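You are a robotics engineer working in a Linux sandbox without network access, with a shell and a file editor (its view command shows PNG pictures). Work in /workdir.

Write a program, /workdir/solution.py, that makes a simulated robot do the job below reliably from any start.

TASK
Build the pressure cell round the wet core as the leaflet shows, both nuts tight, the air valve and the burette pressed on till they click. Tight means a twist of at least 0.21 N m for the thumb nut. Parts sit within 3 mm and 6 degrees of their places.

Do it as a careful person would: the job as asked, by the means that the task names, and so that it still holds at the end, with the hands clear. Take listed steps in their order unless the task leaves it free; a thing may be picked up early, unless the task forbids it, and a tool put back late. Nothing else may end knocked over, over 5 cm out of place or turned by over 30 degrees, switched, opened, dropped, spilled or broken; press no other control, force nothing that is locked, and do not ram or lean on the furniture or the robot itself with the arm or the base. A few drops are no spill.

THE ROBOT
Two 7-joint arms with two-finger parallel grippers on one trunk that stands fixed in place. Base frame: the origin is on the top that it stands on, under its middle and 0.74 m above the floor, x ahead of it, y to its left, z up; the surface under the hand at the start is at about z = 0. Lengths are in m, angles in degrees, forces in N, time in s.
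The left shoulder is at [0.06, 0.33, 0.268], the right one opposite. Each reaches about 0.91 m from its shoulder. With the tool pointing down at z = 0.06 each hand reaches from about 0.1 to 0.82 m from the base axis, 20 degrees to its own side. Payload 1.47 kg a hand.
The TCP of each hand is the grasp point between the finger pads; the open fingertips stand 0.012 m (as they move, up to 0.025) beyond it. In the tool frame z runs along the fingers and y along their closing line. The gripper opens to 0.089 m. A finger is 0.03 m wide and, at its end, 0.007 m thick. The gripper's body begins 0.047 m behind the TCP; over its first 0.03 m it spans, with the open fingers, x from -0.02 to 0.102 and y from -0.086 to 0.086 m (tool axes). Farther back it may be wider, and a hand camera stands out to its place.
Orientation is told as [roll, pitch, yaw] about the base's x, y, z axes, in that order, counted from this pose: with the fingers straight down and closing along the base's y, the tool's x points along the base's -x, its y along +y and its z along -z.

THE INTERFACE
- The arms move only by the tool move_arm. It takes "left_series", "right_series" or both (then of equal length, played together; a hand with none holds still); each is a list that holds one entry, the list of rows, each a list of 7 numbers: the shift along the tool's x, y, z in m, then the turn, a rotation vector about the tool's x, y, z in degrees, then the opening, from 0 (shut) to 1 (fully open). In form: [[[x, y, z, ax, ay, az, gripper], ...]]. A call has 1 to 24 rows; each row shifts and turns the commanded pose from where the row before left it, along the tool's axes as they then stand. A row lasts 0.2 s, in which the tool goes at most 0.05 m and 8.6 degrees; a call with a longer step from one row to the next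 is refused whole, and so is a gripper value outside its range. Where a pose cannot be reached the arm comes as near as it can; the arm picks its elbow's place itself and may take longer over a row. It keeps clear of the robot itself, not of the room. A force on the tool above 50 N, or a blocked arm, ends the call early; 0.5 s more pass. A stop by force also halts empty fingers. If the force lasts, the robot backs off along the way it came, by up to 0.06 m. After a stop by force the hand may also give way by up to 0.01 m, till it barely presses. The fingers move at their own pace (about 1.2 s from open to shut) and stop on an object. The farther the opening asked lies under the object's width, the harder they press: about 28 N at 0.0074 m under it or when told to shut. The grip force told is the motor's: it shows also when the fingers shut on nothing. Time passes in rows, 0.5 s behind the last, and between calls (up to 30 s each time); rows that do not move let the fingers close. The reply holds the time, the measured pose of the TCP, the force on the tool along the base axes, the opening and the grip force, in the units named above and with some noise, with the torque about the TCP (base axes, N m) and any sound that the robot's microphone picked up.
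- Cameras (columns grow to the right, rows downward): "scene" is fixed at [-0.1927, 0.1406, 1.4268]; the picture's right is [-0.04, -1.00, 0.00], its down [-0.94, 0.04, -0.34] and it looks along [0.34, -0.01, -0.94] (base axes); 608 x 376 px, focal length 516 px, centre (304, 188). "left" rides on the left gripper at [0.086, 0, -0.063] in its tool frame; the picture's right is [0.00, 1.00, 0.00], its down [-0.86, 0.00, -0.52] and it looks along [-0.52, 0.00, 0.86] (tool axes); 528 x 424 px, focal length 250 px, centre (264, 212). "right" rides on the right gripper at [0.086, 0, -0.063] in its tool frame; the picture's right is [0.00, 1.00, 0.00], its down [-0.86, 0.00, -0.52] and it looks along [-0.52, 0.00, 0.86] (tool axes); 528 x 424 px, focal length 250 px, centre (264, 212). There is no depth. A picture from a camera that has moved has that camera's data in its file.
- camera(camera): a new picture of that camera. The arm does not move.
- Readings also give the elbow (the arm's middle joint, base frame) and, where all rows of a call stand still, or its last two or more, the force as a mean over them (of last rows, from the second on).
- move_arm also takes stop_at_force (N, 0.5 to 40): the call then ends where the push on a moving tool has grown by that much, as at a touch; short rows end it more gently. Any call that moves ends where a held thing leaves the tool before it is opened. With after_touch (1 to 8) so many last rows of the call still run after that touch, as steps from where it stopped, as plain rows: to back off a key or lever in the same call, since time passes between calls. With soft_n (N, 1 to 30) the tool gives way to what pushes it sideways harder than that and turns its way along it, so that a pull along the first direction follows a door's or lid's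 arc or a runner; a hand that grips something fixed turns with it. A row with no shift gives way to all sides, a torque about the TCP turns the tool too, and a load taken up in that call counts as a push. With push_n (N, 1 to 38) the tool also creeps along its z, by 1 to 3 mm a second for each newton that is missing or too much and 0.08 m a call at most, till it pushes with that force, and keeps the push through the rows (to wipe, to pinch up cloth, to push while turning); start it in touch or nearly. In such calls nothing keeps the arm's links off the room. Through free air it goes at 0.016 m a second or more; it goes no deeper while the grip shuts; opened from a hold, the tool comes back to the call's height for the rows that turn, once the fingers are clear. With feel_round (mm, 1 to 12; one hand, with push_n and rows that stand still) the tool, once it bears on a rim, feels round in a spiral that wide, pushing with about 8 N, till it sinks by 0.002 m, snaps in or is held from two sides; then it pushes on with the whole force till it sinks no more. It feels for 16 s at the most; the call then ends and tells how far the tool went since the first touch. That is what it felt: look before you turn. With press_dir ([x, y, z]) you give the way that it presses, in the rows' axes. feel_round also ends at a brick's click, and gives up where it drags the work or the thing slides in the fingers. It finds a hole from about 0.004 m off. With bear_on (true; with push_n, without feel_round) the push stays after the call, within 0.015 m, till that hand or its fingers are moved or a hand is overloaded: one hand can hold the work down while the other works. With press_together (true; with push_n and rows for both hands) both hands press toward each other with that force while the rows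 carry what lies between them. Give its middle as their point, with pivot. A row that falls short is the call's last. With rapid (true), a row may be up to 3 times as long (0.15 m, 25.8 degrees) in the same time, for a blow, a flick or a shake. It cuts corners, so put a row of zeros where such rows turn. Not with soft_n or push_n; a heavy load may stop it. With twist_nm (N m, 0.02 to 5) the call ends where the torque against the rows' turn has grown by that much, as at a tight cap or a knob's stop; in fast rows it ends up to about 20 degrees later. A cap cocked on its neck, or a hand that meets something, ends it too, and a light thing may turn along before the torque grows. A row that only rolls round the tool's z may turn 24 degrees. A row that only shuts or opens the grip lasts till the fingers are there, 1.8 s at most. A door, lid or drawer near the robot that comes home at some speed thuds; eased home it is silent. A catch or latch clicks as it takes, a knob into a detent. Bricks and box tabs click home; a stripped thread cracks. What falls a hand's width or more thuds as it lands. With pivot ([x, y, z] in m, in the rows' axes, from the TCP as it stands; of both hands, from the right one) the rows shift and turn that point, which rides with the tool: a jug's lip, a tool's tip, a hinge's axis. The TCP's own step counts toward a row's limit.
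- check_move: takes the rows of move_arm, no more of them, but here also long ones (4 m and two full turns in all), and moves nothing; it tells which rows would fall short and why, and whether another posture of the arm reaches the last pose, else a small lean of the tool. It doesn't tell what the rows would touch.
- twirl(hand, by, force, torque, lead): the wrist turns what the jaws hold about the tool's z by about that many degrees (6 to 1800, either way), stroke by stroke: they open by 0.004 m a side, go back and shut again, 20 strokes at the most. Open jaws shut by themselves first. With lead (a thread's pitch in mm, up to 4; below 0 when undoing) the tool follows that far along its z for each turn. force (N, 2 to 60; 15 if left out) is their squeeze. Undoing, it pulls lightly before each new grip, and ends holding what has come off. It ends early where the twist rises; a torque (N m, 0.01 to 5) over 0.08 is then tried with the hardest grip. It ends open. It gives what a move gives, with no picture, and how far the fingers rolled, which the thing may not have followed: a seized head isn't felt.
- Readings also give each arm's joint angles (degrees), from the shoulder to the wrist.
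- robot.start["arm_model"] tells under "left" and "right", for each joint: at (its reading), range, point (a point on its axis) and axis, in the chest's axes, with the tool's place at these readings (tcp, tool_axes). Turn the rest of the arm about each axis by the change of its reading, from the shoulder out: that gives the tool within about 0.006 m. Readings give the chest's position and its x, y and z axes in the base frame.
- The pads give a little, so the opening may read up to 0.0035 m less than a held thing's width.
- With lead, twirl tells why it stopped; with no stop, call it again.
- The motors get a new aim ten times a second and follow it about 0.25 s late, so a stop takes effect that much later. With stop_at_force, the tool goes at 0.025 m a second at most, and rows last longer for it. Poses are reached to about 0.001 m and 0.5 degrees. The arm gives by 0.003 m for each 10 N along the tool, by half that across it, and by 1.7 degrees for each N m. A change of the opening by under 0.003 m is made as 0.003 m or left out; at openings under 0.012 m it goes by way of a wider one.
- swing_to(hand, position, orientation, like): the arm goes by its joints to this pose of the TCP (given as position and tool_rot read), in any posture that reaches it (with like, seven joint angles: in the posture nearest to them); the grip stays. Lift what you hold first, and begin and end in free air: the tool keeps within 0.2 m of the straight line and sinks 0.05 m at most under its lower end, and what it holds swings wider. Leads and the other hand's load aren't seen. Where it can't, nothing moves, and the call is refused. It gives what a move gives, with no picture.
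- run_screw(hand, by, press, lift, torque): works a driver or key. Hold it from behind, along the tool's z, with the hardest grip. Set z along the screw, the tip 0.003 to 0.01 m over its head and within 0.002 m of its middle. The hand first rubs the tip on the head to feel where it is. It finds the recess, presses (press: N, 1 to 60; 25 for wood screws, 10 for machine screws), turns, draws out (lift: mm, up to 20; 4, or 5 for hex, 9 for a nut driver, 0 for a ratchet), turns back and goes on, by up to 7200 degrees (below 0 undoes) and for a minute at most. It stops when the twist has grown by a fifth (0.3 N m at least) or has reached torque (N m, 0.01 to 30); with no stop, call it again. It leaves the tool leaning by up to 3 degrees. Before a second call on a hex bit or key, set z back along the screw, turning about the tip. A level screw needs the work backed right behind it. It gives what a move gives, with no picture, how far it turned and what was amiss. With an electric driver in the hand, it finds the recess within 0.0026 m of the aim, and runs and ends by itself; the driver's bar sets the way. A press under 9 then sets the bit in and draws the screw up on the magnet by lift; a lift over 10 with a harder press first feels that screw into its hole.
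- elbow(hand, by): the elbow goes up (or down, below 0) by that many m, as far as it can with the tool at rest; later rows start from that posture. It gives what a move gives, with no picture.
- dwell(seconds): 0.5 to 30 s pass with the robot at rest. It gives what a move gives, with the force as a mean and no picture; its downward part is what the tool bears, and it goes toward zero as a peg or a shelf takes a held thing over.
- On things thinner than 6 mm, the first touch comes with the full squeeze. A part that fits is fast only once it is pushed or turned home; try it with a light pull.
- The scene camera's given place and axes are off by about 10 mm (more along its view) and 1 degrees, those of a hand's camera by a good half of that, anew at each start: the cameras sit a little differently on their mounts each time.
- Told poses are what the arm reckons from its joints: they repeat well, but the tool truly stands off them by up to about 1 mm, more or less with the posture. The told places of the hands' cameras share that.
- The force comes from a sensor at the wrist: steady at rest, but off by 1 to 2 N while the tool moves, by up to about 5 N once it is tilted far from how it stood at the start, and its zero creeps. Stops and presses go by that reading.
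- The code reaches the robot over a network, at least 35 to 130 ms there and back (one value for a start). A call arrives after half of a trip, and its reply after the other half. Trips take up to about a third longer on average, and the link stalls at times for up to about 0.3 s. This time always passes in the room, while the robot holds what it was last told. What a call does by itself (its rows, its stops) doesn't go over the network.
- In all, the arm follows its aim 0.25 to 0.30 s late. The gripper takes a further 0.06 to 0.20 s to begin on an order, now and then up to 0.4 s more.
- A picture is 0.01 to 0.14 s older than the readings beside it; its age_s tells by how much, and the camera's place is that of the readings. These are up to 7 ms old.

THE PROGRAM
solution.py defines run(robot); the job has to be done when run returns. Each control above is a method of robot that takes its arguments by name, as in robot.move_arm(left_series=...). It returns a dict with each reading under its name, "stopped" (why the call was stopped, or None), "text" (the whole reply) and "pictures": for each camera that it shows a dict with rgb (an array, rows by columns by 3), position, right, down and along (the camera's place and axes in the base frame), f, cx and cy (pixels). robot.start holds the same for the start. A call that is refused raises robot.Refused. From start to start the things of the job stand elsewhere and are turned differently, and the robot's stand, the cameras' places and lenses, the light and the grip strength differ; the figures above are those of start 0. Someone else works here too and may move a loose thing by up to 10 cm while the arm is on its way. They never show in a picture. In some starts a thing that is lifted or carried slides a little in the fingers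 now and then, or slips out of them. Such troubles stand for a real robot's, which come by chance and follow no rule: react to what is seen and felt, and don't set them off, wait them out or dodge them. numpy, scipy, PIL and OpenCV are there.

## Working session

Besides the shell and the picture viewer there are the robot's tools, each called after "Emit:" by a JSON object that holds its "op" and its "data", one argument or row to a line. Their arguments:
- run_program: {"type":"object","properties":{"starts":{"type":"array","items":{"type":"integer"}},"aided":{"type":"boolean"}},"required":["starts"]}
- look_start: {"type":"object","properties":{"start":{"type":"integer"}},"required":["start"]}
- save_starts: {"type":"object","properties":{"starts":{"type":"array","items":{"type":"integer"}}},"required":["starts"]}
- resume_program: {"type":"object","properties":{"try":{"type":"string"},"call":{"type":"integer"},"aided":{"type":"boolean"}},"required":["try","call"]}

Start 0 reads:
clock: 0.0
left_position: [0.4785, 0.4351, 0.3117]
left_tool_rot: [0.0, 0.1, -0.1]
left_wrist_force: [0.0, 0.0, 0.0]
left_moment: [0.0, 0.0, 0.0]
left_gripper_width: 0.0889
left_finger_force: 0.1
left_joint angles: [-73.4, -16.2, 52.2, 112.8, 13.1, 77.7, 154.7]
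left_elbow: [0.0848, 0.2689, 0.5581]
right_position: [0.3831, -0.0803, 0.381]
right_tool_rot: [0.0, 0.0, 0.0]
right_wrist_force: [0.0, 0.0, 0.0]
right_moment: [0.0, 0.0, 0.0]
right_gripper_width: 0.0889
right_finger_force: 0.1
right_joint angles: [42.2, -12.7, -3.9, 105.2, -0.8, 87.5, -141.5]
right_elbow: [0.052, -0.3418, 0.5649]
chest position: [0.0, 0.0001, 0.268]
chest axes: [[1.0, 0.0, 0.0], [0.0, 1.0, 0.0], [0.0, 0.0, 1.0]]
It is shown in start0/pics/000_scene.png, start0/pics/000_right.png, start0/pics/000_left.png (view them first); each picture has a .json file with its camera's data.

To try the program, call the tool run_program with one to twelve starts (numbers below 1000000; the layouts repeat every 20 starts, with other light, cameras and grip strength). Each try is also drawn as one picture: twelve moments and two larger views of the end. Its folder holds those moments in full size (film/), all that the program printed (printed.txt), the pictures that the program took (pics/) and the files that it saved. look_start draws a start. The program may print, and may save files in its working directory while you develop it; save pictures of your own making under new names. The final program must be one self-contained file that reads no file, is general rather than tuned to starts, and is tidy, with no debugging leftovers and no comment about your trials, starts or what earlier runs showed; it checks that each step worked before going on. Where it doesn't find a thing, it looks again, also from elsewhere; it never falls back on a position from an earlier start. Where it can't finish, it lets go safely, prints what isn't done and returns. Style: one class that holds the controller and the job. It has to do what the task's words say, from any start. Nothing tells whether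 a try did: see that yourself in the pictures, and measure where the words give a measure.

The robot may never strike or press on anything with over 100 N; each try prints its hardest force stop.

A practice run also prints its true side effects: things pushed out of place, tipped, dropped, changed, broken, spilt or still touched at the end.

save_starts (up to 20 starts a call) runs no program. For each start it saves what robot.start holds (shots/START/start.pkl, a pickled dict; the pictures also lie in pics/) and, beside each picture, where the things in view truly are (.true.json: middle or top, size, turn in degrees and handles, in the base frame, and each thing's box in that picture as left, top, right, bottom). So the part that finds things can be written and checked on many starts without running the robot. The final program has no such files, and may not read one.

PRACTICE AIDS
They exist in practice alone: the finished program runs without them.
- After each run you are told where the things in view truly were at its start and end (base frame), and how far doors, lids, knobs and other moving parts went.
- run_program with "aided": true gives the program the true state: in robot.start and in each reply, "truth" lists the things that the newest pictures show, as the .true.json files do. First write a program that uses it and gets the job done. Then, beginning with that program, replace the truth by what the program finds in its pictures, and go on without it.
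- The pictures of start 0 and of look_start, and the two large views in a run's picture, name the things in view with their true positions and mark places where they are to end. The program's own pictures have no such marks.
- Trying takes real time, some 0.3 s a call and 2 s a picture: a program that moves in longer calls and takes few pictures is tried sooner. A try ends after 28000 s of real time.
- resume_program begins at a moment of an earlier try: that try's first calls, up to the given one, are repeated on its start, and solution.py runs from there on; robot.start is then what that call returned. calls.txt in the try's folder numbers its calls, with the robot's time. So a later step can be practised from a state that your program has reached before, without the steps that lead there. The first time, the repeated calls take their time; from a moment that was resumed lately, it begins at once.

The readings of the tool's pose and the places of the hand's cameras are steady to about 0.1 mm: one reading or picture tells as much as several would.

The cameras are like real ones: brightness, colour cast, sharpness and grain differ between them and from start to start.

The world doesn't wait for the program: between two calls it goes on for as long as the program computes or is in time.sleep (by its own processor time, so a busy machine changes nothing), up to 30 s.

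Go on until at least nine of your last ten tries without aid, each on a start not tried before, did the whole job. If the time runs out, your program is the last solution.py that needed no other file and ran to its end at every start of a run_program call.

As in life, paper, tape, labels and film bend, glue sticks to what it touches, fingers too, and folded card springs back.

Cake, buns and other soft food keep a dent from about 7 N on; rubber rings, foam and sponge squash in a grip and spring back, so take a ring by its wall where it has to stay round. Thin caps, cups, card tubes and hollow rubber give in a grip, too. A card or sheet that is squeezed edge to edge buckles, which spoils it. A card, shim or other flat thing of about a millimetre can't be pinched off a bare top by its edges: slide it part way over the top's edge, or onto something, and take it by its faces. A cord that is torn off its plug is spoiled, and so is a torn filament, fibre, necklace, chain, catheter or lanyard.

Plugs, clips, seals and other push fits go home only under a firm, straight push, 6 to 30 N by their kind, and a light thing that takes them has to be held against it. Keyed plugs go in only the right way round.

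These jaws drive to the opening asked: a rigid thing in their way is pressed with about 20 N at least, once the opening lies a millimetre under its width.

```bash
cd /workdir; ls -laR . | head -50; cat start0/pics/*.json; nproc; free -g; python3 -V
```

```text
.:
total 16
drwxr-xr-x  4 agent agent 4096 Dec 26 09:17 .
drwxr-xr-x 22 root  root  4096 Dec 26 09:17 ..
drwxr-xr-x  2 agent agent 4096 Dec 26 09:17 pics
drwxr-xr-x  3 agent agent 4096 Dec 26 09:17 start0

./pics:
total 8
drwxr-xr-x 2 agent agent 4096 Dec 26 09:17 .
drwxr-xr-x 4 agent agent 4096 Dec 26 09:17 ..

./start0:
total 12
drwxr-xr-x 3 agent agent 4096 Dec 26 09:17 .
drwxr-xr-x 4 agent agent 4096 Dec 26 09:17 ..
drwxr-xr-x 2 agent agent 4096 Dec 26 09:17 pics

./start0/pics:
total 916
drwxr-xr-x 2 agent agent   4096 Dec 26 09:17 .
drwxr-xr-x 3 agent agent   4096 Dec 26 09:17 ..
-rw-r--r-- 1 agent agent    195 Jan  1  1970 000_left.json
-rw-r--r-- 1 agent agent 270806 Jan  1  1970 000_left.png
-rw-r--r-- 1 agent agent    192 Jan  1  1970 000_right.json
-rw-r--r-- 1 agent agent 311462 Jan  1  1970 000_right.png
-rw-r--r-- 1 agent agent    200 Jan  1  1970 000_scene.json
-rw-r--r-- 1 agent agent 326004 Jan  1  1970 000_scene.png
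{"position": [0.3918, 0.4361, 0.376], "right": [0.0019, 1.0, -0.0001], "down": [0.8566, -0.0016, 0.5159], "along": [0.5159, -0.001, -0.8566], "f": 249.6, "cx": 264.0, "cy": 212.0, "age_s": 0.036}{"position": [0.2975, -0.0805, 0.4446], "right": [0.0001, 1.0, 0.0009], "down": [0.856, -0.0005, 0.517], "along": [0.517, 0.0007, -0.856], "f": 249.6, "cx": 264.0, "cy": 212.0, "age_s": 0.033}{"position": [-0.1927, 0.1406, 1.4268], "right": [-0.0426, -0.9991, 0.0], "down": [-0.9405, 0.0401, -0.3374], "along": [0.3371, -0.0144, -0.9414], "f": 516.5, "cx": 304.0, "cy": 188.0, "age_s": 0.057}2
               total        used        free      shared  buff/cache   available
Mem:               3           0           3           0           0           3
Swap:              0           0           0
Python 3.13.15
```

View /workdir/start0/pics/000_scene.png

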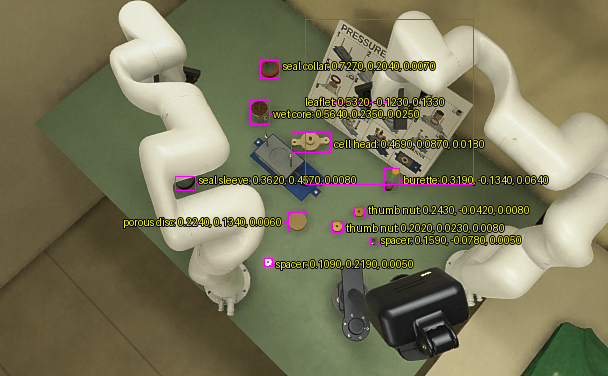

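View /workdir/start0/pics/000_right.png

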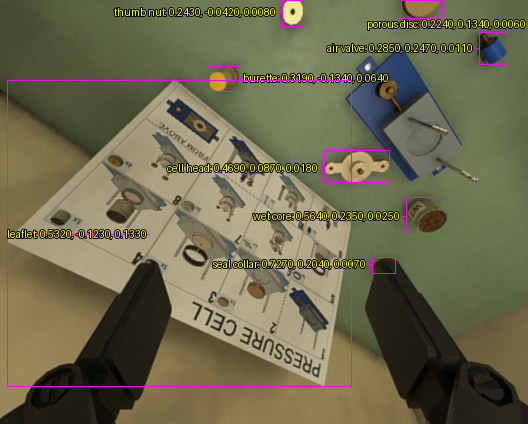

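View /workdir/start0/pics/000_left.png

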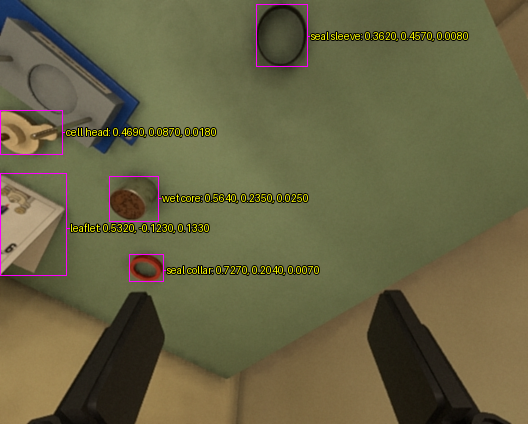

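Emit:
{"op": "save_starts", "data": {
  "starts": [0,1,2,3,4,5,6,7,8,9,10,11,12,13,14,15,16,17,18,19]
}}

```text
shots/0: start.pkl, pics/000_scene.true.json, pics/000_right.true.json, pics/000_left.true.json
shots/1: start.pkl, pics/000_scene.true.json, pics/000_right.true.json, pics/000_left.true.json
shots/2: start.pkl, pics/000_scene.true.json, pics/000_right.true.json, pics/000_left.true.json
shots/3: start.pkl, pics/000_scene.true.json, pics/000_right.true.json, pics/000_left.true.json
shots/4: start.pkl, pics/000_scene.true.json, pics/000_right.true.json, pics/000_left.true.json
shots/5: start.pkl, pics/000_scene.true.json, pics/000_right.true.json, pics/000_left.true.json
shots/6: start.pkl, pics/000_scene.true.json, pics/000_right.true.json, pics/000_left.true.json
shots/7: start.pkl, pics/000_scene.true.json, pics/000_right.true.json, pics/000_left.true.json
shots/8: start.pkl, pics/000_scene.true.json, pics/000_right.true.json, pics/000_left.true.json
shots/9: start.pkl, pics/000_scene.true.json, pics/000_right.true.json, pics/000_left.true.json
shots/10: start.pkl, pics/000_scene.true.json, pics/000_right.true.json, pics/000_left.true.json
shots/11: start.pkl, pics/000_scene.true.json, pics/000_right.true.json, pics/000_left.true.json
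shots/12: start.pkl, pics/000_scene.true.json, pics/000_right.true.json, pics/000_left.true.json
shots/13: start.pkl, pics/000_scene.true.json, pics/000_right.true.json, pics/000_left.true.json
shots/14: start.pkl, pics/000_scene.true.json, pics/000_right.true.json, pics/000_left.true.json
shots/15: start.pkl, pics/000_scene.true.json, pics/000_right.true.json, pics/000_left.true.json
shots/16: start.pkl, pics/000_scene.true.json, pics/000_right.true.json, pics/000_left.true.json
shots/17: start.pkl, pics/000_scene.true.json, pics/000_right.true.json, pics/000_left.true.json
shots/18: start.pkl, pics/000_scene.true.json, pics/000_right.true.json, pics/000_left.true.json
shots/19: start.pkl, pics/000_scene.true.json, pics/000_right.true.json, pics/000_left.true.json
```

Emit:
{"op": "look_start", "data": {
  "start": 1
}}

```text
clock: 0.0
left_position: [0.3516, 0.5356, 0.3384]
left_tool_rot: [0.0, 0.0, 0.0]
left_wrist_force: [0.0, 0.0, 0.0]
left_moment: [0.0, 0.0, 0.0]
left_gripper_width: 0.0888
left_finger_force: 0.0
left_joint angles: [-46.8, -24.0, 9.2, 121.8, 3.8, 81.9, 141.1]
left_elbow: [0.0172, 0.272, 0.5571]
right_position: [0.3169, 0.0517, 0.402]
right_tool_rot: [0.0, 0.0, -0.1]
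right_wrist_force: [0.0, 0.0, 0.0]
right_moment: [0.0, 0.0, 0.0]
right_gripper_width: 0.0888
right_finger_force: 0.0
right_joint angles: [51.8, -1.7, 4.2, 90.3, 0.1, 91.5, -123.9]
right_elbow: [0.084, -0.2931, 0.5622]
chest position: [0.0001, 0.0001, 0.2679]
chest axes: [[1.0, 0.0, 0.0], [0.0, 1.0, 0.0], [0.0, 0.0, 1.0]]
pictures: runs/002_start1/pics/000_scene.png, runs/002_start1/pics/000_right.png, runs/002_start1/pics/000_left.png
```

```bash
cd /workdir; ls shots/0 shots/0/pics; cat shots/0/pics/000_scene.true.json; echo; cat shots/0/pics/000_right.true.json; python3 -c "
import pickle
d=pickle.load(open('shots/0/start.pkl','rb'))
for k,v in d.items():
    if k=='pictures':
        for c,p in v.items(): print(c,{a:(b if a!='rgb' else b.shape) for a,b in p.items()})
    else: print(k,v)
"
```

```text
shots/0:
pics
start.pkl

shots/0/pics:
000_left.json
000_left.png
000_left.true.json
000_right.json
000_right.png
000_right.true.json
000_scene.json
000_scene.png
000_scene.true.json
{"time_s": 0.0, "things": [{"name": "porous disc", "centre": [0.224, 0.134, 0.006], "size": [0.053, 0.053, 0.011], "yaw": 146.0, "tilt": 0, "foot_top_z": [0.0, 0.011], "box": [288, 212, 307, 231]}, {"name": "seal sleeve", "centre": [0.362, 0.457, 0.008], "size": [0.06, 0.06, 0.015], "yaw": -158.0, "tilt": 0, "foot_top_z": [0.0, 0.015], "box": [175, 176, 195, 190]}, {"name": "wet core", "centre": [0.564, 0.235, 0.025], "size": [0.053, 0.053, 0.05], "yaw": -22.0, "tilt": 0, "foot_top_z": [0.0, 0.05], "box": [250, 100, 269, 124]}, {"name": "seal collar", "centre": [0.727, 0.204, 0.007], "size": [0.06, 0.06, 0.013], "yaw": 145.0, "tilt": 0, "foot_top_z": [0.0, 0.013], "box": [260, 60, 279, 78]}, {"name": "cell head", "centre": [0.469, 0.087, 0.018], "size": [0.116, 0.059, 0.036], "yaw": 92.0,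 "tilt": 0, "foot_top_z": [0.0, 0.036], "box": [291, 132, 330, 152]}, {"name": "spacer", "centre": [0.159, -0.078, 0.005], "size": [0.02, 0.02, 0.01], "yaw": 176.0, "tilt": 0, "foot_top_z": [0.0, 0.01], "box": [370, 237, 377, 245]}, {"name": "spacer", "centre": [0.109, 0.219, 0.005], "size": [0.02, 0.02, 0.01], "yaw": -148.0, "tilt": 0, "foot_top_z": [0.0, 0.01], "box": [264, 258, 272, 266]}, {"name": "air valve", "centre": [0.285, 0.247, 0.011], "size": [0.022, 0.022, 0.045], "yaw": -129.0, "tilt": 90, "foot_top_z": [0.0, 0.022]}, {"name": "burette", "centre": [0.319, -0.134, 0.064], "size": [0.026, 0.026, 0.128], "yaw": 134.0, "tilt": 0, "foot_top_z": [0.0, 0.128], "box": [384, 168, 399, 191]}, {"name": "thumb nut", "centre": [0.202, 0.023, 0.008], "size": [0.028, 0.028, 0.016], "yaw": -122.0, "tilt": 0, "foot_top_z": [0.0, 0.016], "box": [332, 221, 342, 232]}, {"name": "thumb nut", "centre": [0.243, -0.042, 0.008], "size": [0.028, 0.028, 0.016], "yaw": -68.0, "tilt": 0, "foot_top_z": [0.0, 0.016], "box": [354, 207, 364, 217]}, {"name": "leaflet", "centre": [0.532, -0.123, 0.133], "size": [0.42, 0.193, 0.265], "yaw": -130.0, "tilt": 0, "foot_top_z": [0.0, 0.265], "box": [305, 19, 473, 184]}]}
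{"time_s": 0.0, "things": [{"name": "porous disc", "centre": [0.224, 0.134, 0.006], "size": [0.053, 0.053, 0.011], "yaw": 146.0, "tilt": 0, "foot_top_z": [0.0, 0.011], "box": [401, 0, 442, 18]}, {"name": "seal sleeve", "centre": [0.362, 0.457, 0.008], "size": [0.06, 0.06, 0.015], "yaw": -158.0, "tilt": 0, "foot_top_z": [0.0, 0.015]}, {"name": "wet core", "centre": [0.564, 0.235, 0.025], "size": [0.053, 0.053, 0.05], "yaw": -22.0, "tilt": 0, "foot_top_z": [0.0, 0.05], "box": [406, 197, 447, 233]}, {"name": "seal collar", "centre": [0.727, 0.204, 0.007], "size": [0.06, 0.06, 0.013], "yaw": 145.0, "tilt": 0, "foot_top_z": [0.0, 0.013], "box": [372, 257, 395, 273]}, {"name": "cell head", "centre": [0.469, 0.087, 0.018], "size": [0.116, 0.059, 0.036], "yaw": 92.0, "tilt": 0, "foot_top_z": [0.0, 0.036], "box": [324, 150, 389, 182]}, {"name": "spacer", "centre": [0.159, -0.078, 0.005], "size": [0.02, 0.02, 0.01], "yaw": 176.0, "tilt": 0, "foot_top_z": [0.0, 0.01]}, {"name": "spacer", "centre": [0.109, 0.219, 0.005], "size": [0.02, 0.02, 0.01], "yaw": -148.0, "tilt": 0, "foot_top_z": [0.0, 0.01]}, {"name": "air valve", "centre": [0.285, 0.247, 0.011], "size": [0.022, 0.022, 0.045], "yaw": -129.0, "tilt": 90, "foot_top_z": [0.0, 0.022], "box": [479, 32, 507, 64]}, {"name": "burette", "centre": [0.319, -0.134, 0.064], "size": [0.026, 0.026, 0.128], "yaw": 134.0, "tilt": 0, "foot_top_z": [0.0, 0.128], "box": [209, 66, 239, 91]}, {"name": "thumb nut", "centre": [0.202, 0.023, 0.008], "size": [0.028, 0.028, 0.016], "yaw": -122.0, "tilt": 0, "foot_top_z": [0.0, 0.016]}, {"name": "thumb nut", "centre": [0.243, -0.042, 0.008], "size": [0.028, 0.028, 0.016], "yaw": -68.0, "tilt": 0, "foot_top_z": [0.0, 0.016], "box": [282, 0, 303, 26]}, {"name": "leaflet", "centre": [0.532, -0.123, 0.133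], "size": [0.42, 0.193, 0.265], "yaw": -130.0, "tilt": 0, "foot_top_z": [0.0, 0.265], "box": [7, 80, 351, 386]}]}stopped None
text clock: 0.0
left_position: [0.4785, 0.4351, 0.3117]
left_tool_rot: [0.0, 0.1, -0.1]
left_wrist_force: [0.0, 0.0, 0.0]
left_moment: [0.0, 0.0, 0.0]
left_gripper_width: 0.0889
left_finger_force: 0.1
left_joint angles: [-73.4, -16.2, 52.2, 112.8, 13.1, 77.7, 154.7]
left_elbow: [0.0848, 0.2689, 0.5581]
right_position: [0.3831, -0.0803, 0.381]
right_tool_rot: [0.0, 0.0, 0.0]
right_wrist_force: [0.0, 0.0, 0.0]
right_moment: [0.0, 0.0, 0.0]
right_gripper_width: 0.0889
right_finger_force: 0.1
right_joint angles: [42.2, -12.7, -3.9, 105.2, -0.8, 87.5, -141.5]
right_elbow: [0.052, -0.3418, 0.5649]
chest position: [0.0, 0.0001, 0.268]
chest axes: [[1.0, 0.0, 0.0], [0.0, 1.0, 0.0], [0.0, 0.0, 1.0]]
clock 0.0
left_position [0.4785, 0.4351, 0.3117]
left_tool_rot [0.0, 0.1, -0.1]
left_wrist_force [0.0, 0.0, 0.0]
left_moment [0.0, 0.0, 0.0]
left_gripper_width 0.0889
left_finger_force 0.1
left_joint angles [-73.4, -16.2, 52.2, 112.8, 13.1, 77.7, 154.7]
left_elbow [0.0848, 0.2689, 0.5581]
right_position [0.3831, -0.0803, 0.381]
right_tool_rot [0.0, 0.0, 0.0]
right_wrist_force [0.0, 0.0, 0.0]
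right_moment [0.0, 0.0, 0.0]
right_gripper_width 0.0889
right_finger_force 0.1
right_joint angles [42.2, -12.7, -3.9, 105.2, -0.8, 87.5, -141.5]
right_elbow [0.052, -0.3418, 0.5649]
chest position [0.0, 0.0001, 0.268]
chest axes [[1.0, 0.0, 0.0], [0.0, 1.0, 0.0], [0.0, 0.0, 1.0]]
scene {'position': array([-0.1927,  0.1406,  1.4268]), 'right': array([-0.0426, -0.9991,  0.    ]), 'down': array([-0.9405,  0.0401, -0.3374]), 'along': array([ 0.3371, -0.0144, -0.9414]), 'f': 516.5, 'cx': 304.0, 'cy': 188.0, 'age_s': 0.057, 'rgb': (376, 608, 3)}
right {'position': array([ 0.2975, -0.0805,  0.4446]), 'right': array([1.e-04, 1.e+00, 9.e-04]), 'down': array([ 8.56e-01, -5.00e-04,  5.17e-01]), 'along': array([ 5.17e-01,  7.00e-04, -8.56e-01]), 'f': 249.6, 'cx': 264.0, 'cy': 212.0, 'age_s': 0.033, 'rgb': (424, 528, 3)}
left {'position': array([0.3918, 0.4361, 0.376 ]), 'right': array([ 1.9e-03,  1.0e+00, -1.0e-04]), 'down': array([ 0.8566, -0.0016,  0.5159]), 'along': array([ 0.5159, -0.001 , -0.8566]), 'f': 249.6, 'cx': 264.0, 'cy': 212.0, 'age_s': 0.036, 'rgb': (424, 528, 3)}
arm_model {'left': {'at': [-73.42, -16.2, 52.18, 112.79, 13.06, 77.71, 154.72], 'range': [[-175.0, 175.0], [-116.0, 118.0], [-175.0, 175.0], [-3.0, 181.0], [-175.0, 175.0], [-95.0, 178.0], [-175.0, 175.0]], 'point': [[0.06, 0.33, 0.0], [0.06, 0.33, 0.0], [0.0367, 0.2516, 0.2814], [0.0852, 0.2694, 0.2904], [0.41, 0.403, 0.2907], [0.41, 0.403, 0.2907], [0.4786, 0.4353, 0.1936]], 'axis': [[0.0, 0.0, -1.0], [-0.9584, 0.2854, 0.0], [0.0796, 0.2675, -0.9603], [-0.3712, 0.902, 0.2204], [-0.8837, -0.4161, 0.2143], [-0.426, 0.9047, -0.0003], [0.0013, 0.0009, 1.0]], 'slides': [False, False, False, False, False, False, False], 'tcp': [0.4784, 0.4352, 0.0438], 'tool_axes': [[-1.0, 0.0011, 0.0013], [0.0011, 1.0, -0.0009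], [-0.0013, -0.0009, -1.0]]}, 'right': {'at': [42.22, -12.75, -3.88, 105.23, -0.85, 87.5, -141.55], 'range': [[-175.0, 175.0], [-116.0, 118.0], [-175.0, 175.0], [-3.0, 181.0], [-175.0, 175.0], [-95.0, 178.0], [-175.0, 175.0]], 'point': [[0.06, -0.33, 0.0], [0.06, -0.33, 0.0], [0.0121, -0.3735, 0.2858], [0.0523, -0.3418, 0.2974], [0.3236, -0.1277, 0.3598], [0.3236, -0.1277, 0.3598], [0.3831, -0.0804, 0.2628]], 'axis': [[0.0, 0.0, 1.0], [-0.672, 0.7406, 0.0], [-0.1634, -0.1483, 0.9753], [-0.6216, 0.7832, 0.0149], [0.7822, 0.6215, -0.0438], [-0.6221, 0.7829, 0.0001], [-0.0002, 0.0, -1.0]], 'slides': [False, False, False, False, False, False, False], 'tcp': [0.3831, -0.0804, 0.113], 'tool_axes': [[-1.0, -0.0004, 0.0002], [-0.0004, 1.0, 0.0], [-0.0002, 0.0, -1.0]]}}
```

View /workdir/runs/002_start1/pics/000_scene.png

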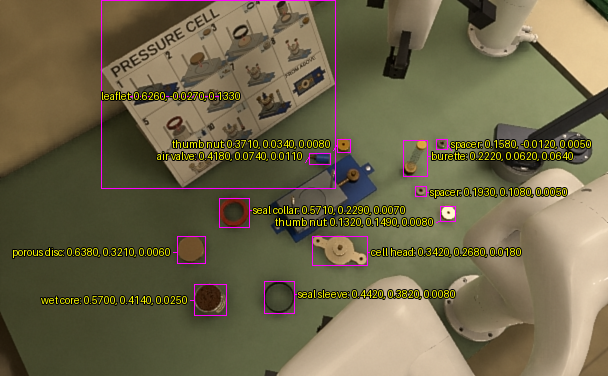

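```bash
cd /workdir; mkdir -p v; cat > sheet.py <<'E'
import pickle,numpy as np,cv2,json
for g in range(4):
    ims=[]
    for s in range(g*5,g*5+5):
        d=pickle.load(open(f'shots/{s}/start.pkl','rb'))
        row=[]
        for c in ['scene','left','right']:
            im=d['pictures'][c]['rgb']
            im=cv2.copyMakeBorder(im,0,424-im.shape[0],0,0,cv2.BORDER_CONSTANT)
            row.append(im)
        r=np.hstack(row).copy()
        cv2.putText(r,str(s),(5,415),0,1,(255,255,0),2)
        ims.append(r)
        print(s,d['pictures']['scene']['position'],d['pictures']['scene']['f'],d['pictures']['left']['f'],d['pictures']['right']['f'],d['pictures']['scene']['rgb'].shape,d['left_position'],d['right_position'],d['chest position'])
    cv2.imwrite(f'v/sheet{g}.png',np.vstack(ims)[:,:,::-1])
for s in range(20):
    t=json.load(open(f'shots/{s}/pics/000_scene.true.json'))
    print(s)
    for x in t['things']: print('   ',x['name'],x['centre'],x['size'],x['yaw'],x['tilt'])
E
python3 sheet.py
```

```text
0 [-0.1927  0.1406  1.4268] 516.5 249.6 249.6 (376, 608, 3) [0.4785, 0.4351, 0.3117] [0.3831, -0.0803, 0.381] [0.0, 0.0001, 0.268]
1 [0.3652 0.5141 0.9933] 497.9 249.6 249.6 (376, 608, 3) [0.3516, 0.5356, 0.3384] [0.3169, 0.0517, 0.402] [0.0001, 0.0001, 0.2679]
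2 [0.1288 0.287  1.1175] 516.5 249.6 249.6 (376, 608, 3) [0.4297, 0.468, 0.3642] [0.3841, 0.0763, 0.3838] [-0.0001, -0.0002, 0.2681]
3 [0.1355 0.2232 1.0391] 516.5 249.6 249.6 (376, 608, 3) [0.4661, 0.459, 0.3432] [0.3881, -0.0547, 0.3038] [0.0001, 0.0, 0.268]
4 [0.0443 0.2274 1.1732] 516.5 249.6 249.6 (376, 608, 3) [0.3571, 0.2946, 0.364] [0.4622, -0.0274, 0.3462] [-0.0001, 0.0, 0.2681]
5 [-0.0613  0.2019  1.0255] 419.5 249.6 249.6 (376, 608, 3) [0.3702, 0.2775, 0.3244] [0.3873, -0.0573, 0.318] [-0.0001, 0.0001, 0.268]
6 [5.000e-04 1.353e-01 1.002e+00] 427.5 249.6 249.6 (376, 608, 3) [0.4336, 0.4284, 0.3271] [0.3912, 0.0239, 0.3924] [0.0001, -0.0001, 0.2679]
7 [0.0593 0.2112 1.1037] 516.5 249.6 249.6 (376, 608, 3) [0.3456, 0.4081, 0.3719] [0.3883, 0.0521, 0.3254] [0.0, 0.0001, 0.2681]
8 [0.0628 0.2089 1.0186] 381.4 249.6 249.6 (376, 608, 3) [0.3526, 0.1714, 0.3457] [0.3815, -0.0884, 0.3667] [-0.0001, -0.0, 0.2681]
9 [0.3094 0.3815 1.0337] 418.3 249.6 249.6 (376, 608, 3) [0.4368, 0.4639, 0.3631] [0.4613, -0.0382, 0.3499] [-0.0002, 0.0, 0.268]
10 [0.2853 0.406  1.071 ] 509.6 249.6 249.6 (376, 608, 3) [0.4199, 0.4848, 0.3879] [0.463, -0.002, 0.3207] [-0.0002, 0.0001, 0.2678]
11 [0.0114 0.3652 1.3112] 516.5 249.6 249.6 (376, 608, 3) [0.3644, 0.2858, 0.3667] [0.4629, -0.0051, 0.3712] [0.0002, 0.0001, 0.268]
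12 [-0.0135  0.2803  1.3519] 516.5 249.6 249.6 (376, 608, 3) [0.2956, 0.2566, 0.3967] [0.4626, 0.0026, 0.3457] [-0.0, -0.0001, 0.2681]
13 [0.1346 0.5626 1.4042] 516.5 249.6 249.6 (376, 608, 3) [0.3324, 0.3791, 0.378] [0.3183, 0.0383, 0.4021] [0.0001, -0.0, 0.2679]
14 [-0.0523  0.0396  1.0525] 516.5 249.6 249.6 (376, 608, 3) [0.3909, 0.2478, 0.3188] [0.3812, -0.0891, 0.3609] [-0.0001, 0.0, 0.268]
15 [0.2836 0.6148 1.3552] 516.5 249.6 249.6 (376, 608, 3) [0.4336, 0.3899, 0.3527] [0.4618, -0.0334, 0.3526] [-0.0001, 0.0001, 0.2679]
16 [-0.0044 -0.0305  1.0645] 474.4 249.6 249.6 (376, 608, 3) [0.3681, 0.4544, 0.3496] [0.3865, 0.0615, 0.2981] [0.0002, 0.0001, 0.2681]
17 [-0.3207 -0.0555  0.9402] 516.5 249.6 249.6 (376, 608, 3) [0.3127, 0.3913, 0.3953] [0.3889, 0.0465, 0.352] [0.0002, -0.0001, 0.268]
18 [0.2943 0.497  1.0884] 396.9 249.6 249.6 (376, 608, 3) [0.379, 0.4783, 0.3743] [0.3909, 0.0125, 0.3782] [-0.0001, 0.0001, 0.2681]
19 [-0.3481 -0.3186  0.3963] 442.6 249.6 249.6 (376, 608, 3) [0.4531, 0.4442, 0.3604] [0.4628, 0.004, 0.3483] [-0.0001, -0.0, 0.268]
0
    porous disc [0.224, 0.134, 0.006] [0.053, 0.053, 0.011] 146.0 0
    seal sleeve [0.362, 0.457, 0.008] [0.06, 0.06, 0.015] -158.0 0
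    wet core [0.564, 0.235, 0.025] [0.053, 0.053, 0.05] -22.0 0
    seal collar [0.727, 0.204, 0.007] [0.06, 0.06, 0.013] 145.0 0
    cell head [0.469, 0.087, 0.018] [0.116, 0.059, 0.036] 92.0 0
    spacer [0.159, -0.078, 0.005] [0.02, 0.02, 0.01] 176.0 0
    spacer [0.109, 0.219, 0.005] [0.02, 0.02, 0.01] -148.0 0
    air valve [0.285, 0.247, 0.011] [0.022, 0.022, 0.045] -129.0 90
    burette [0.319, -0.134, 0.064] [0.026, 0.026, 0.128] 134.0 0
    thumb nut [0.202, 0.023, 0.008] [0.028, 0.028, 0.016] -122.0 0
    thumb nut [0.243, -0.042, 0.008] [0.028, 0.028, 0.016] -68.0 0
    leaflet [0.532, -0.123, 0.133] [0.42, 0.193, 0.265] -130.0 0
1
    porous disc [0.638, 0.321, 0.006] [0.053, 0.053, 0.011] 166.0 0
    seal sleeve [0.442, 0.382, 0.008] [0.06, 0.06, 0.015] -126.0 0
    wet core [0.57, 0.414, 0.025] [0.053, 0.053, 0.05] -99.0 0
    seal collar [0.571, 0.229, 0.007] [0.06, 0.06, 0.013] 140.0 0
    cell head [0.342, 0.268, 0.018] [0.116, 0.059, 0.036] 167.0 0
    spacer [0.158, -0.012, 0.005] [0.02, 0.02, 0.01] -25.0 0
    spacer [0.193, 0.108, 0.005] [0.02, 0.02, 0.01] -26.0 0
    air valve [0.418, 0.074, 0.011] [0.022, 0.022, 0.045] 4.0 90
    burette [0.222, 0.062, 0.064] [0.026, 0.026, 0.128] 100.0 0
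    thumb nut [0.371, 0.034, 0.008] [0.028, 0.028, 0.016] 84.0 0
    thumb nut [0.132, 0.149, 0.008] [0.028, 0.028, 0.016] -1.0 0
    leaflet [0.626, -0.027, 0.133] [0.42, 0.193, 0.265] -131.0 0
2
    porous disc [0.301, 0.246, 0.006] [0.053, 0.053, 0.011] 24.0 0
    seal sleeve [0.597, 0.45, 0.008] [0.06, 0.06, 0.015] 9.0 0
    wet core [0.471, 0.091, 0.025] [0.053, 0.053, 0.05] -107.0 0
    seal collar [0.758, 0.221, 0.007] [0.06, 0.06, 0.013] -161.0 0
    cell head [0.403, 0.43, 0.018] [0.116, 0.059, 0.036] -47.0 0
    spacer [0.345, 0.013, 0.005] [0.02, 0.02, 0.01] -178.0 0
    spacer [0.117, 0.187, 0.005] [0.02, 0.02, 0.01] 153.0 0
    air valve [0.578, 0.203, 0.011] [0.022, 0.022, 0.045] 104.0 90
    burette [0.186, -0.015, 0.064] [0.026, 0.026, 0.128] 168.0 0
    thumb nut [0.395, 0.323, 0.008] [0.028, 0.028, 0.016] 140.0 0
    thumb nut [0.262, 0.095, 0.008] [0.028, 0.028, 0.016] 126.0 0
    leaflet [0.557, -0.091, 0.133] [0.42, 0.193, 0.265] -139.0 0
3
    porous disc [0.521, 0.175, 0.006] [0.053, 0.053, 0.011] -171.0 0
    seal sleeve [0.64, 0.466, 0.008] [0.06, 0.06, 0.015] -92.0 0
    wet core [0.666, 0.29, 0.025] [0.053, 0.053, 0.05] -166.0 0
    seal collar [0.369, 0.422, 0.007] [0.06, 0.06, 0.013] -128.0 0
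    cell head [0.257, 0.238, 0.018] [0.116, 0.059, 0.036] -136.0 0
    spacer [0.468, 0.101, 0.005] [0.02, 0.02, 0.01] -148.0 0
    spacer [0.262, -0.127, 0.005] [0.02, 0.02, 0.01] -174.0 0
    air valve [0.297, -0.069, 0.011] [0.022, 0.022, 0.045] -25.0 90
    burette [0.26, 0.052, 0.064] [0.026, 0.026, 0.128] 150.0 0
    thumb nut [0.129, 0.023, 0.008] [0.028, 0.028, 0.016] -175.0 0
    thumb nut [0.372, 0.01, 0.008] [0.028, 0.028, 0.016] 176.0 0
    leaflet [0.574, -0.074, 0.133] [0.42, 0.193, 0.265] -139.0 0
4
    porous disc [0.516, 0.135, 0.006] [0.053, 0.053, 0.011] 149.0 0
    seal sleeve [0.693, 0.478, 0.008] [0.06, 0.06, 0.015] -83.0 0
    wet core [0.359, 0.475, 0.025] [0.053, 0.053, 0.05] 47.0 0
    seal collar [0.635, 0.281, 0.007] [0.06, 0.06, 0.013] -16.0 0
    cell head [0.491, 0.338, 0.018] [0.116, 0.059, 0.036] 34.0 0
    spacer [0.115, -0.021, 0.005] [0.02, 0.02, 0.01] 53.0 0
    spacer [0.215, -0.222, 0.005] [0.02, 0.02, 0.01] 38.0 0
    air valve [0.44, 0.049, 0.011] [0.022, 0.022, 0.045] 108.0 90
    burette [0.294, -0.023, 0.064] [0.026, 0.026, 0.128] 109.0 0
    thumb nut [0.384, -0.011, 0.008] [0.028, 0.028, 0.016] -81.0 0
    thumb nut [0.313, 0.188, 0.008] [0.028, 0.028, 0.016] 31.0 0
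    leaflet [0.634, 0.01, 0.133] [0.42, 0.193, 0.265] -134.0 0
5
    porous disc [0.371, -0.009, 0.006] [0.053, 0.053, 0.011] 172.0 0
    seal sleeve [0.452, 0.37, 0.008] [0.06, 0.06, 0.015] -153.0 0
    wet core [0.491, 0.144, 0.025] [0.053, 0.053, 0.05] -4.0 0
    seal collar [0.555, 0.258, 0.007] [0.06, 0.06, 0.013] 9.0 0
    cell head [0.348, 0.304, 0.018] [0.116, 0.059, 0.036] 148.0 0
    spacer [0.158, -0.205, 0.005] [0.02, 0.02, 0.01] -20.0 0
    spacer [0.142, 0.062, 0.005] [0.02, 0.02, 0.01] -15.0 0
    air valve [0.116, 0.212, 0.011] [0.022, 0.022, 0.045] -23.0 90
    burette [0.127, -0.045, 0.064] [0.026, 0.026, 0.128] 154.0 0
    thumb nut [0.07, -0.108, 0.008] [0.028, 0.028, 0.016] -174.0 0
    thumb nut [0.053, -0.181, 0.008] [0.028, 0.028, 0.016] 138.0 0
    leaflet [0.625, -0.035, 0.133] [0.42, 0.193, 0.265] -133.0 0
6
    porous disc [0.53, 0.419, 0.006] [0.053, 0.053, 0.011] -7.0 0
    seal sleeve [0.499, 0.148, 0.008] [0.06, 0.06, 0.015] 73.0 0
    wet core [0.642, 0.223, 0.025] [0.053, 0.053, 0.05] -131.0 0
    seal collar [0.588, 0.35, 0.007] [0.06, 0.06, 0.013] 43.0 0
    cell head [0.263, 0.378, 0.018] [0.116, 0.059, 0.036] 21.0 0
    spacer [0.265, 0.25, 0.005] [0.02, 0.02, 0.01] 152.0 0
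    spacer [0.207, 0.09, 0.005] [0.02, 0.02, 0.01] 6.0 0
    air valve [0.242, -0.024, 0.011] [0.022, 0.022, 0.045] 152.0 90
    burette [0.299, 0.001, 0.064] [0.026, 0.026, 0.128] 113.0 0
    thumb nut [0.439, 0.013, 0.008] [0.028, 0.028, 0.016] -23.0 0
    thumb nut [0.171, -0.123, 0.008] [0.028, 0.028, 0.016] 159.0 0
    leaflet [0.55, -0.08, 0.133] [0.42, 0.193, 0.265] -139.0 0
7
    porous disc [0.353, 0.245, 0.006] [0.053, 0.053, 0.011] -78.0 0
    seal sleeve [0.673, 0.246, 0.008] [0.06, 0.06, 0.015] 13.0 0
    wet core [0.58, 0.566, 0.025] [0.053, 0.053, 0.05] 79.0 0
    seal collar [0.523, 0.132, 0.007] [0.06, 0.06, 0.013] -9.0 0
    cell head [0.476, 0.362, 0.018] [0.116, 0.059, 0.036] -99.0 0
    spacer [0.382, -0.068, 0.005] [0.02, 0.02, 0.01] 154.0 0
    spacer [0.108, 0.109, 0.005] [0.02, 0.02, 0.01] -25.0 0
    air valve [0.349, -0.018, 0.011] [0.022, 0.022, 0.045] 36.0 90
    burette [0.198, -0.001, 0.064] [0.026, 0.026, 0.128] 127.0 0
    thumb nut [0.275, 0.155, 0.008] [0.028, 0.028, 0.016] 81.0 0
    thumb nut [0.269, -0.183, 0.008] [0.028, 0.028, 0.016] -17.0 0
    leaflet [0.564, -0.085, 0.133] [0.42, 0.193, 0.265] -133.0 0
8
    porous disc [0.454, 0.097, 0.006] [0.053, 0.053, 0.011] -50.0 0
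    seal sleeve [0.42, 0.379, 0.008] [0.06, 0.06, 0.015] -133.0 0
    wet core [0.562, 0.283, 0.025] [0.053, 0.053, 0.05] 16.0 0
    seal collar [0.23, 0.338, 0.007] [0.06, 0.06, 0.013] 157.0 0
    cell head [0.216, 0.134, 0.018] [0.116, 0.059, 0.036] -109.0 0
    spacer [0.136, -0.042, 0.005] [0.02, 0.02, 0.01] 29.0 0
    spacer [0.117, -0.128, 0.005] [0.02, 0.02, 0.01] -154.0 0
    air valve [0.385, 0.191, 0.011] [0.022, 0.022, 0.045] -45.0 90
    burette [0.066, -0.097, 0.064] [0.026, 0.026, 0.128] 127.0 0
    thumb nut [0.269, -0.147, 0.008] [0.028, 0.028, 0.016] -61.0 0
    thumb nut [0.341, -0.069, 0.008] [0.028, 0.028, 0.016] 14.0 0
    leaflet [0.541, -0.107, 0.133] [0.42, 0.193, 0.265] -136.0 0
9
    porous disc [0.48, 0.299, 0.006] [0.053, 0.053, 0.011] -88.0 0
    seal sleeve [0.572, 0.377, 0.008] [0.06, 0.06, 0.015] -50.0 0
    wet core [0.556, 0.243, 0.025] [0.053, 0.053, 0.05] -163.0 0
    seal collar [0.278, 0.392, 0.007] [0.06, 0.06, 0.013] 29.0 0
    cell head [0.351, 0.268, 0.018] [0.116, 0.059, 0.036] -138.0 0
    spacer [0.371, 0.05, 0.005] [0.02, 0.02, 0.01] 29.0 0
    spacer [0.538, 0.071, 0.005] [0.02, 0.02, 0.01] 29.0 0
    air valve [0.447, 0.068, 0.011] [0.022, 0.022, 0.045] -58.0 90
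    burette [0.188, 0.042, 0.064] [0.026, 0.026, 0.128] 116.0 0
    thumb nut [0.243, 0.105, 0.008] [0.028, 0.028, 0.016] 112.0 0
    thumb nut [0.265, 0.043, 0.008] [0.028, 0.028, 0.016] -21.0 0
    leaflet [0.554, -0.123, 0.133] [0.42, 0.193, 0.265] -136.0 0
10
    porous disc [0.461, 0.341, 0.006] [0.053, 0.053, 0.011] 85.0 0
    seal sleeve [0.62, 0.184, 0.008] [0.06, 0.06, 0.015] 127.0 0
    wet core [0.793, 0.35, 0.025] [0.053, 0.053, 0.05] 179.0 0
    seal collar [0.714, 0.147, 0.007] [0.06, 0.06, 0.013] -121.0 0
    cell head [0.325, 0.231, 0.018] [0.116, 0.059, 0.036] -120.0 0
    spacer [0.216, 0.179, 0.005] [0.02, 0.02, 0.01] -36.0 0
    spacer [0.396, 0.057, 0.005] [0.02, 0.02, 0.01] 74.0 0
    air valve [0.476, 0.047, 0.011] [0.022, 0.022, 0.045] -102.0 90
    burette [0.253, 0.072, 0.064] [0.026, 0.026, 0.128] 117.0 0
    thumb nut [0.507, 0.099, 0.008] [0.028, 0.028, 0.016] 156.0 0
    thumb nut [0.262, -0.032, 0.008] [0.028, 0.028, 0.016] -2.0 0
    leaflet [0.517, -0.127, 0.133] [0.42, 0.193, 0.265] -134.0 0
11
    porous disc [0.514, 0.337, 0.006] [0.053, 0.053, 0.011] 112.0 0
    seal sleeve [0.39, 0.35, 0.008] [0.06, 0.06, 0.015] 40.0 0
    wet core [0.651, 0.344, 0.025] [0.053, 0.053, 0.05] 43.0 0
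    seal collar [0.486, 0.098, 0.007] [0.06, 0.06, 0.013] -70.0 0
    cell head [0.36, -0.024, 0.018] [0.116, 0.059, 0.036] -28.0 0
    spacer [0.251, 0.236, 0.005] [0.02, 0.02, 0.01] -173.0 0
    spacer [0.239, -0.063, 0.005] [0.02, 0.02, 0.01] -33.0 0
    air valve [0.299, -0.12, 0.011] [0.022, 0.022, 0.045] 145.0 90
    burette [0.202, -0.014, 0.064] [0.026, 0.026, 0.128] 133.0 0
    thumb nut [0.269, 0.11, 0.008] [0.028, 0.028, 0.016] -65.0 0
    thumb nut [0.108, 0.114, 0.008] [0.028, 0.028, 0.016] 19.0 0
    leaflet [0.645, -0.014, 0.133] [0.42, 0.193, 0.265] -140.0 0
12
    porous disc [0.6, 0.433, 0.006] [0.053, 0.053, 0.011] 139.0 0
    seal sleeve [0.67, 0.239, 0.008] [0.06, 0.06, 0.015] -166.0 0
    wet core [0.443, 0.056, 0.025] [0.053, 0.053, 0.05] 11.0 0
    seal collar [0.533, 0.137, 0.007] [0.06, 0.06, 0.013] 24.0 0
    cell head [0.41, 0.357, 0.018] [0.116, 0.059, 0.036] -94.0 0
    spacer [0.248, 0.048, 0.005] [0.02, 0.02, 0.01] 32.0 0
    spacer [0.303, 0.157, 0.005] [0.02, 0.02, 0.01] 146.0 0
    air valve [0.184, -0.116, 0.011] [0.022, 0.022, 0.045] -172.0 90
    burette [0.264, -0.014, 0.064] [0.026, 0.026, 0.128] 170.0 0
    thumb nut [0.338, 0.196, 0.008] [0.028, 0.028, 0.016] -31.0 0
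    thumb nut [0.313, -0.038, 0.008] [0.028, 0.028, 0.016] 41.0 0
    leaflet [0.531, -0.122, 0.133] [0.42, 0.193, 0.265] -129.0 0
13
    porous disc [0.468, 0.408, 0.006] [0.053, 0.053, 0.011] -99.0 0
    seal sleeve [0.451, 0.102, 0.008] [0.06, 0.06, 0.015] -93.0 0
    wet core [0.39, 0.518, 0.025] [0.053, 0.053, 0.05] -165.0 0
    seal collar [0.613, 0.408, 0.007] [0.06, 0.06, 0.013] -109.0 0
    cell head [0.239, 0.185, 0.018] [0.116, 0.059, 0.036] 55.0 0
    spacer [0.361, -0.008, 0.005] [0.02, 0.02, 0.01] 110.0 0
    air valve [0.368, -0.127, 0.011] [0.022, 0.022, 0.045] -155.0 90
    burette [0.125, -0.024, 0.064] [0.026, 0.026, 0.128] 130.0 0
    thumb nut [0.209, 0.06, 0.008] [0.028, 0.028, 0.016] 12.0 0
    thumb nut [0.276, -0.065, 0.008] [0.028, 0.028, 0.016] -96.0 0
    leaflet [0.621, 0.013, 0.133] [0.42, 0.193, 0.265] -141.0 0
14
    porous disc [0.33, -0.07, 0.006] [0.053, 0.053, 0.011] -124.0 0
    seal sleeve [0.232, 0.312, 0.008] [0.06, 0.06, 0.015] -79.0 0
    wet core [0.313, 0.448, 0.025] [0.053, 0.053, 0.05] 39.0 0
    seal collar [0.171, 0.193, 0.007] [0.06, 0.06, 0.013] 41.0 0
    cell head [0.117, -0.039, 0.018] [0.116, 0.059, 0.036] 73.0 0
    spacer [0.04, -0.153, 0.005] [0.02, 0.02, 0.01] -127.0 0
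    spacer [0.283, 0.148, 0.005] [0.02, 0.02, 0.01] 161.0 0
    air valve [0.012, -0.208, 0.011] [0.022, 0.022, 0.045] 89.0 90
    burette [0.259, -0.204, 0.064] [0.026, 0.026, 0.128] -163.0 0
    thumb nut [0.285, -0.268, 0.008] [0.028, 0.028, 0.016] -89.0 0
    thumb nut [0.351, -0.179, 0.008] [0.028, 0.028, 0.016] -64.0 0
    leaflet [0.503, 0.019, 0.133] [0.42, 0.193, 0.265] -95.0 0
15
    porous disc [0.524, 0.43, 0.006] [0.053, 0.053, 0.011] 166.0 0
    seal sleeve [0.403, 0.354, 0.008] [0.06, 0.06, 0.015] -24.0 0
    wet core [0.52, 0.285, 0.025] [0.053, 0.053, 0.05] 106.0 0
    seal collar [0.681, 0.319, 0.007] [0.06, 0.06, 0.013] 92.0 0
    cell head [0.297, 0.176, 0.018] [0.116, 0.059, 0.036] -144.0 0
    spacer [0.403, 0.017, 0.005] [0.02, 0.02, 0.01] 11.0 0
    spacer [0.266, 0.042, 0.005] [0.02, 0.02, 0.01] 8.0 0
    air valve [0.468, 0.051, 0.011] [0.022, 0.022, 0.045] -177.0 90
    burette [0.32, -0.055, 0.064] [0.026, 0.026, 0.128] 161.0 0
    thumb nut [0.144, 0.083, 0.008] [0.028, 0.028, 0.016] -49.0 0
    thumb nut [0.502, 0.089, 0.008] [0.028, 0.028, 0.016] -159.0 0
    leaflet [0.536, -0.086, 0.133] [0.42, 0.193, 0.265] -133.0 0
16
    porous disc [0.129, 0.516, 0.006] [0.053, 0.053, 0.011] -167.0 0
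    seal sleeve [0.351, 0.389, 0.008] [0.06, 0.06, 0.015] 86.0 0
    wet core [0.315, 0.232, 0.025] [0.053, 0.053, 0.05] 152.0 0
    seal collar [0.112, 0.231, 0.007] [0.06, 0.06, 0.013] 66.0 0
    cell head [0.091, 0.087, 0.018] [0.116, 0.059, 0.036] -82.0 0
    spacer [0.02, 0.208, 0.005] [0.02, 0.02, 0.01] -63.0 0
    spacer [0.365, 0.086, 0.005] [0.02, 0.02, 0.01] -95.0 0
    air valve [0.277, 0.109, 0.011] [0.022, 0.022, 0.045] 7.0 89
    burette [0.234, -0.173, 0.064] [0.026, 0.026, 0.128] 155.0 0
    thumb nut [0.312, -0.002, 0.008] [0.028, 0.028, 0.016] 169.0 0
    thumb nut [0.091, -0.007, 0.008] [0.028, 0.028, 0.016] 99.0 0
    leaflet [0.521, 0.003, 0.133] [0.42, 0.193, 0.265] -87.0 0
17
    porous disc [0.246, 0.392, 0.006] [0.053, 0.053, 0.011] 81.0 0
    seal sleeve [0.559, 0.309, 0.008] [0.06, 0.06, 0.015] -36.0 0
    wet core [0.31, 0.463, 0.025] [0.053, 0.053, 0.05] -43.0 0
    seal collar [0.22, 0.194, 0.007] [0.06, 0.06, 0.013] -94.0 0
    cell head [0.002, 0.197, 0.018] [0.116, 0.059, 0.036] -103.0 0
    spacer [0.329, -0.218, 0.005] [0.02, 0.02, 0.01] -8.0 0
    spacer [0.218, -0.03, 0.005] [0.02, 0.02, 0.01] 45.0 0
    air valve [0.275, -0.051, 0.011] [0.022, 0.022, 0.045] 109.0 90
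    burette [0.061, -0.052, 0.064] [0.026, 0.026, 0.128] 134.0 0
    thumb nut [0.113, 0.129, 0.008] [0.028, 0.028, 0.016] 60.0 0
    thumb nut [0.186, -0.276, 0.008] [0.028, 0.028, 0.016] 51.0 0
    leaflet [0.525, -0.07, 0.133] [0.42, 0.193, 0.265] -135.0 0
18
    porous disc [0.388, 0.414, 0.006] [0.053, 0.053, 0.011] -11.0 0
    seal sleeve [0.604, 0.294, 0.008] [0.06, 0.06, 0.015] 143.0 0
    wet core [0.28, 0.385, 0.025] [0.053, 0.053, 0.05] -45.0 0
    seal collar [0.516, 0.244, 0.007] [0.06, 0.06, 0.013] -106.0 0
    cell head [0.22, 0.27, 0.018] [0.116, 0.059, 0.036] 61.0 0
    spacer [0.075, -0.017, 0.005] [0.02, 0.02, 0.01] -75.0 0
    spacer [0.193, 0.01, 0.005] [0.02, 0.02, 0.01] 119.0 0
    air valve [0.431, 0.179, 0.011] [0.022, 0.022, 0.045] -148.0 90
    burette [0.247, -0.016, 0.064] [0.026, 0.026, 0.128] 169.0 0
    thumb nut [0.269, -0.213, 0.008] [0.028, 0.028, 0.016] -180.0 0
    thumb nut [0.156, 0.074, 0.008] [0.028, 0.028, 0.016] -95.0 0
    leaflet [0.527, -0.03, 0.133] [0.42, 0.193, 0.265] -143.0 0
19
    porous disc [0.382, 0.28, 0.006] [0.053, 0.053, 0.011] 59.0 0
    seal sleeve [0.534, 0.428, 0.008] [0.06, 0.06, 0.015] 107.0 0
    wet core [0.512, 0.317, 0.025] [0.053, 0.053, 0.05] -3.0 0
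    seal collar [0.646, 0.367, 0.007] [0.06, 0.06, 0.013] -105.0 0
    cell head [0.365, 0.428, 0.018] [0.116, 0.059, 0.036] -78.0 0
    spacer [0.318, 0.209, 0.005] [0.02, 0.02, 0.01] -132.0 0
    spacer [0.181, -0.147, 0.005] [0.02, 0.02, 0.01] -167.0 0
    air valve [0.408, 0.037, 0.011] [0.022, 0.022, 0.045] -164.0 90
    burette [0.164, -0.013, 0.064] [0.026, 0.026, 0.128] 161.0 0
    thumb nut [0.147, 0.052, 0.008] [0.028, 0.028, 0.016] 156.0 0
    thumb nut [0.431, 0.102, 0.008] [0.028, 0.028, 0.016] 107.0 0
    leaflet [0.61, -0.026, 0.133] [0.42, 0.193, 0.265] -133.0 0
```

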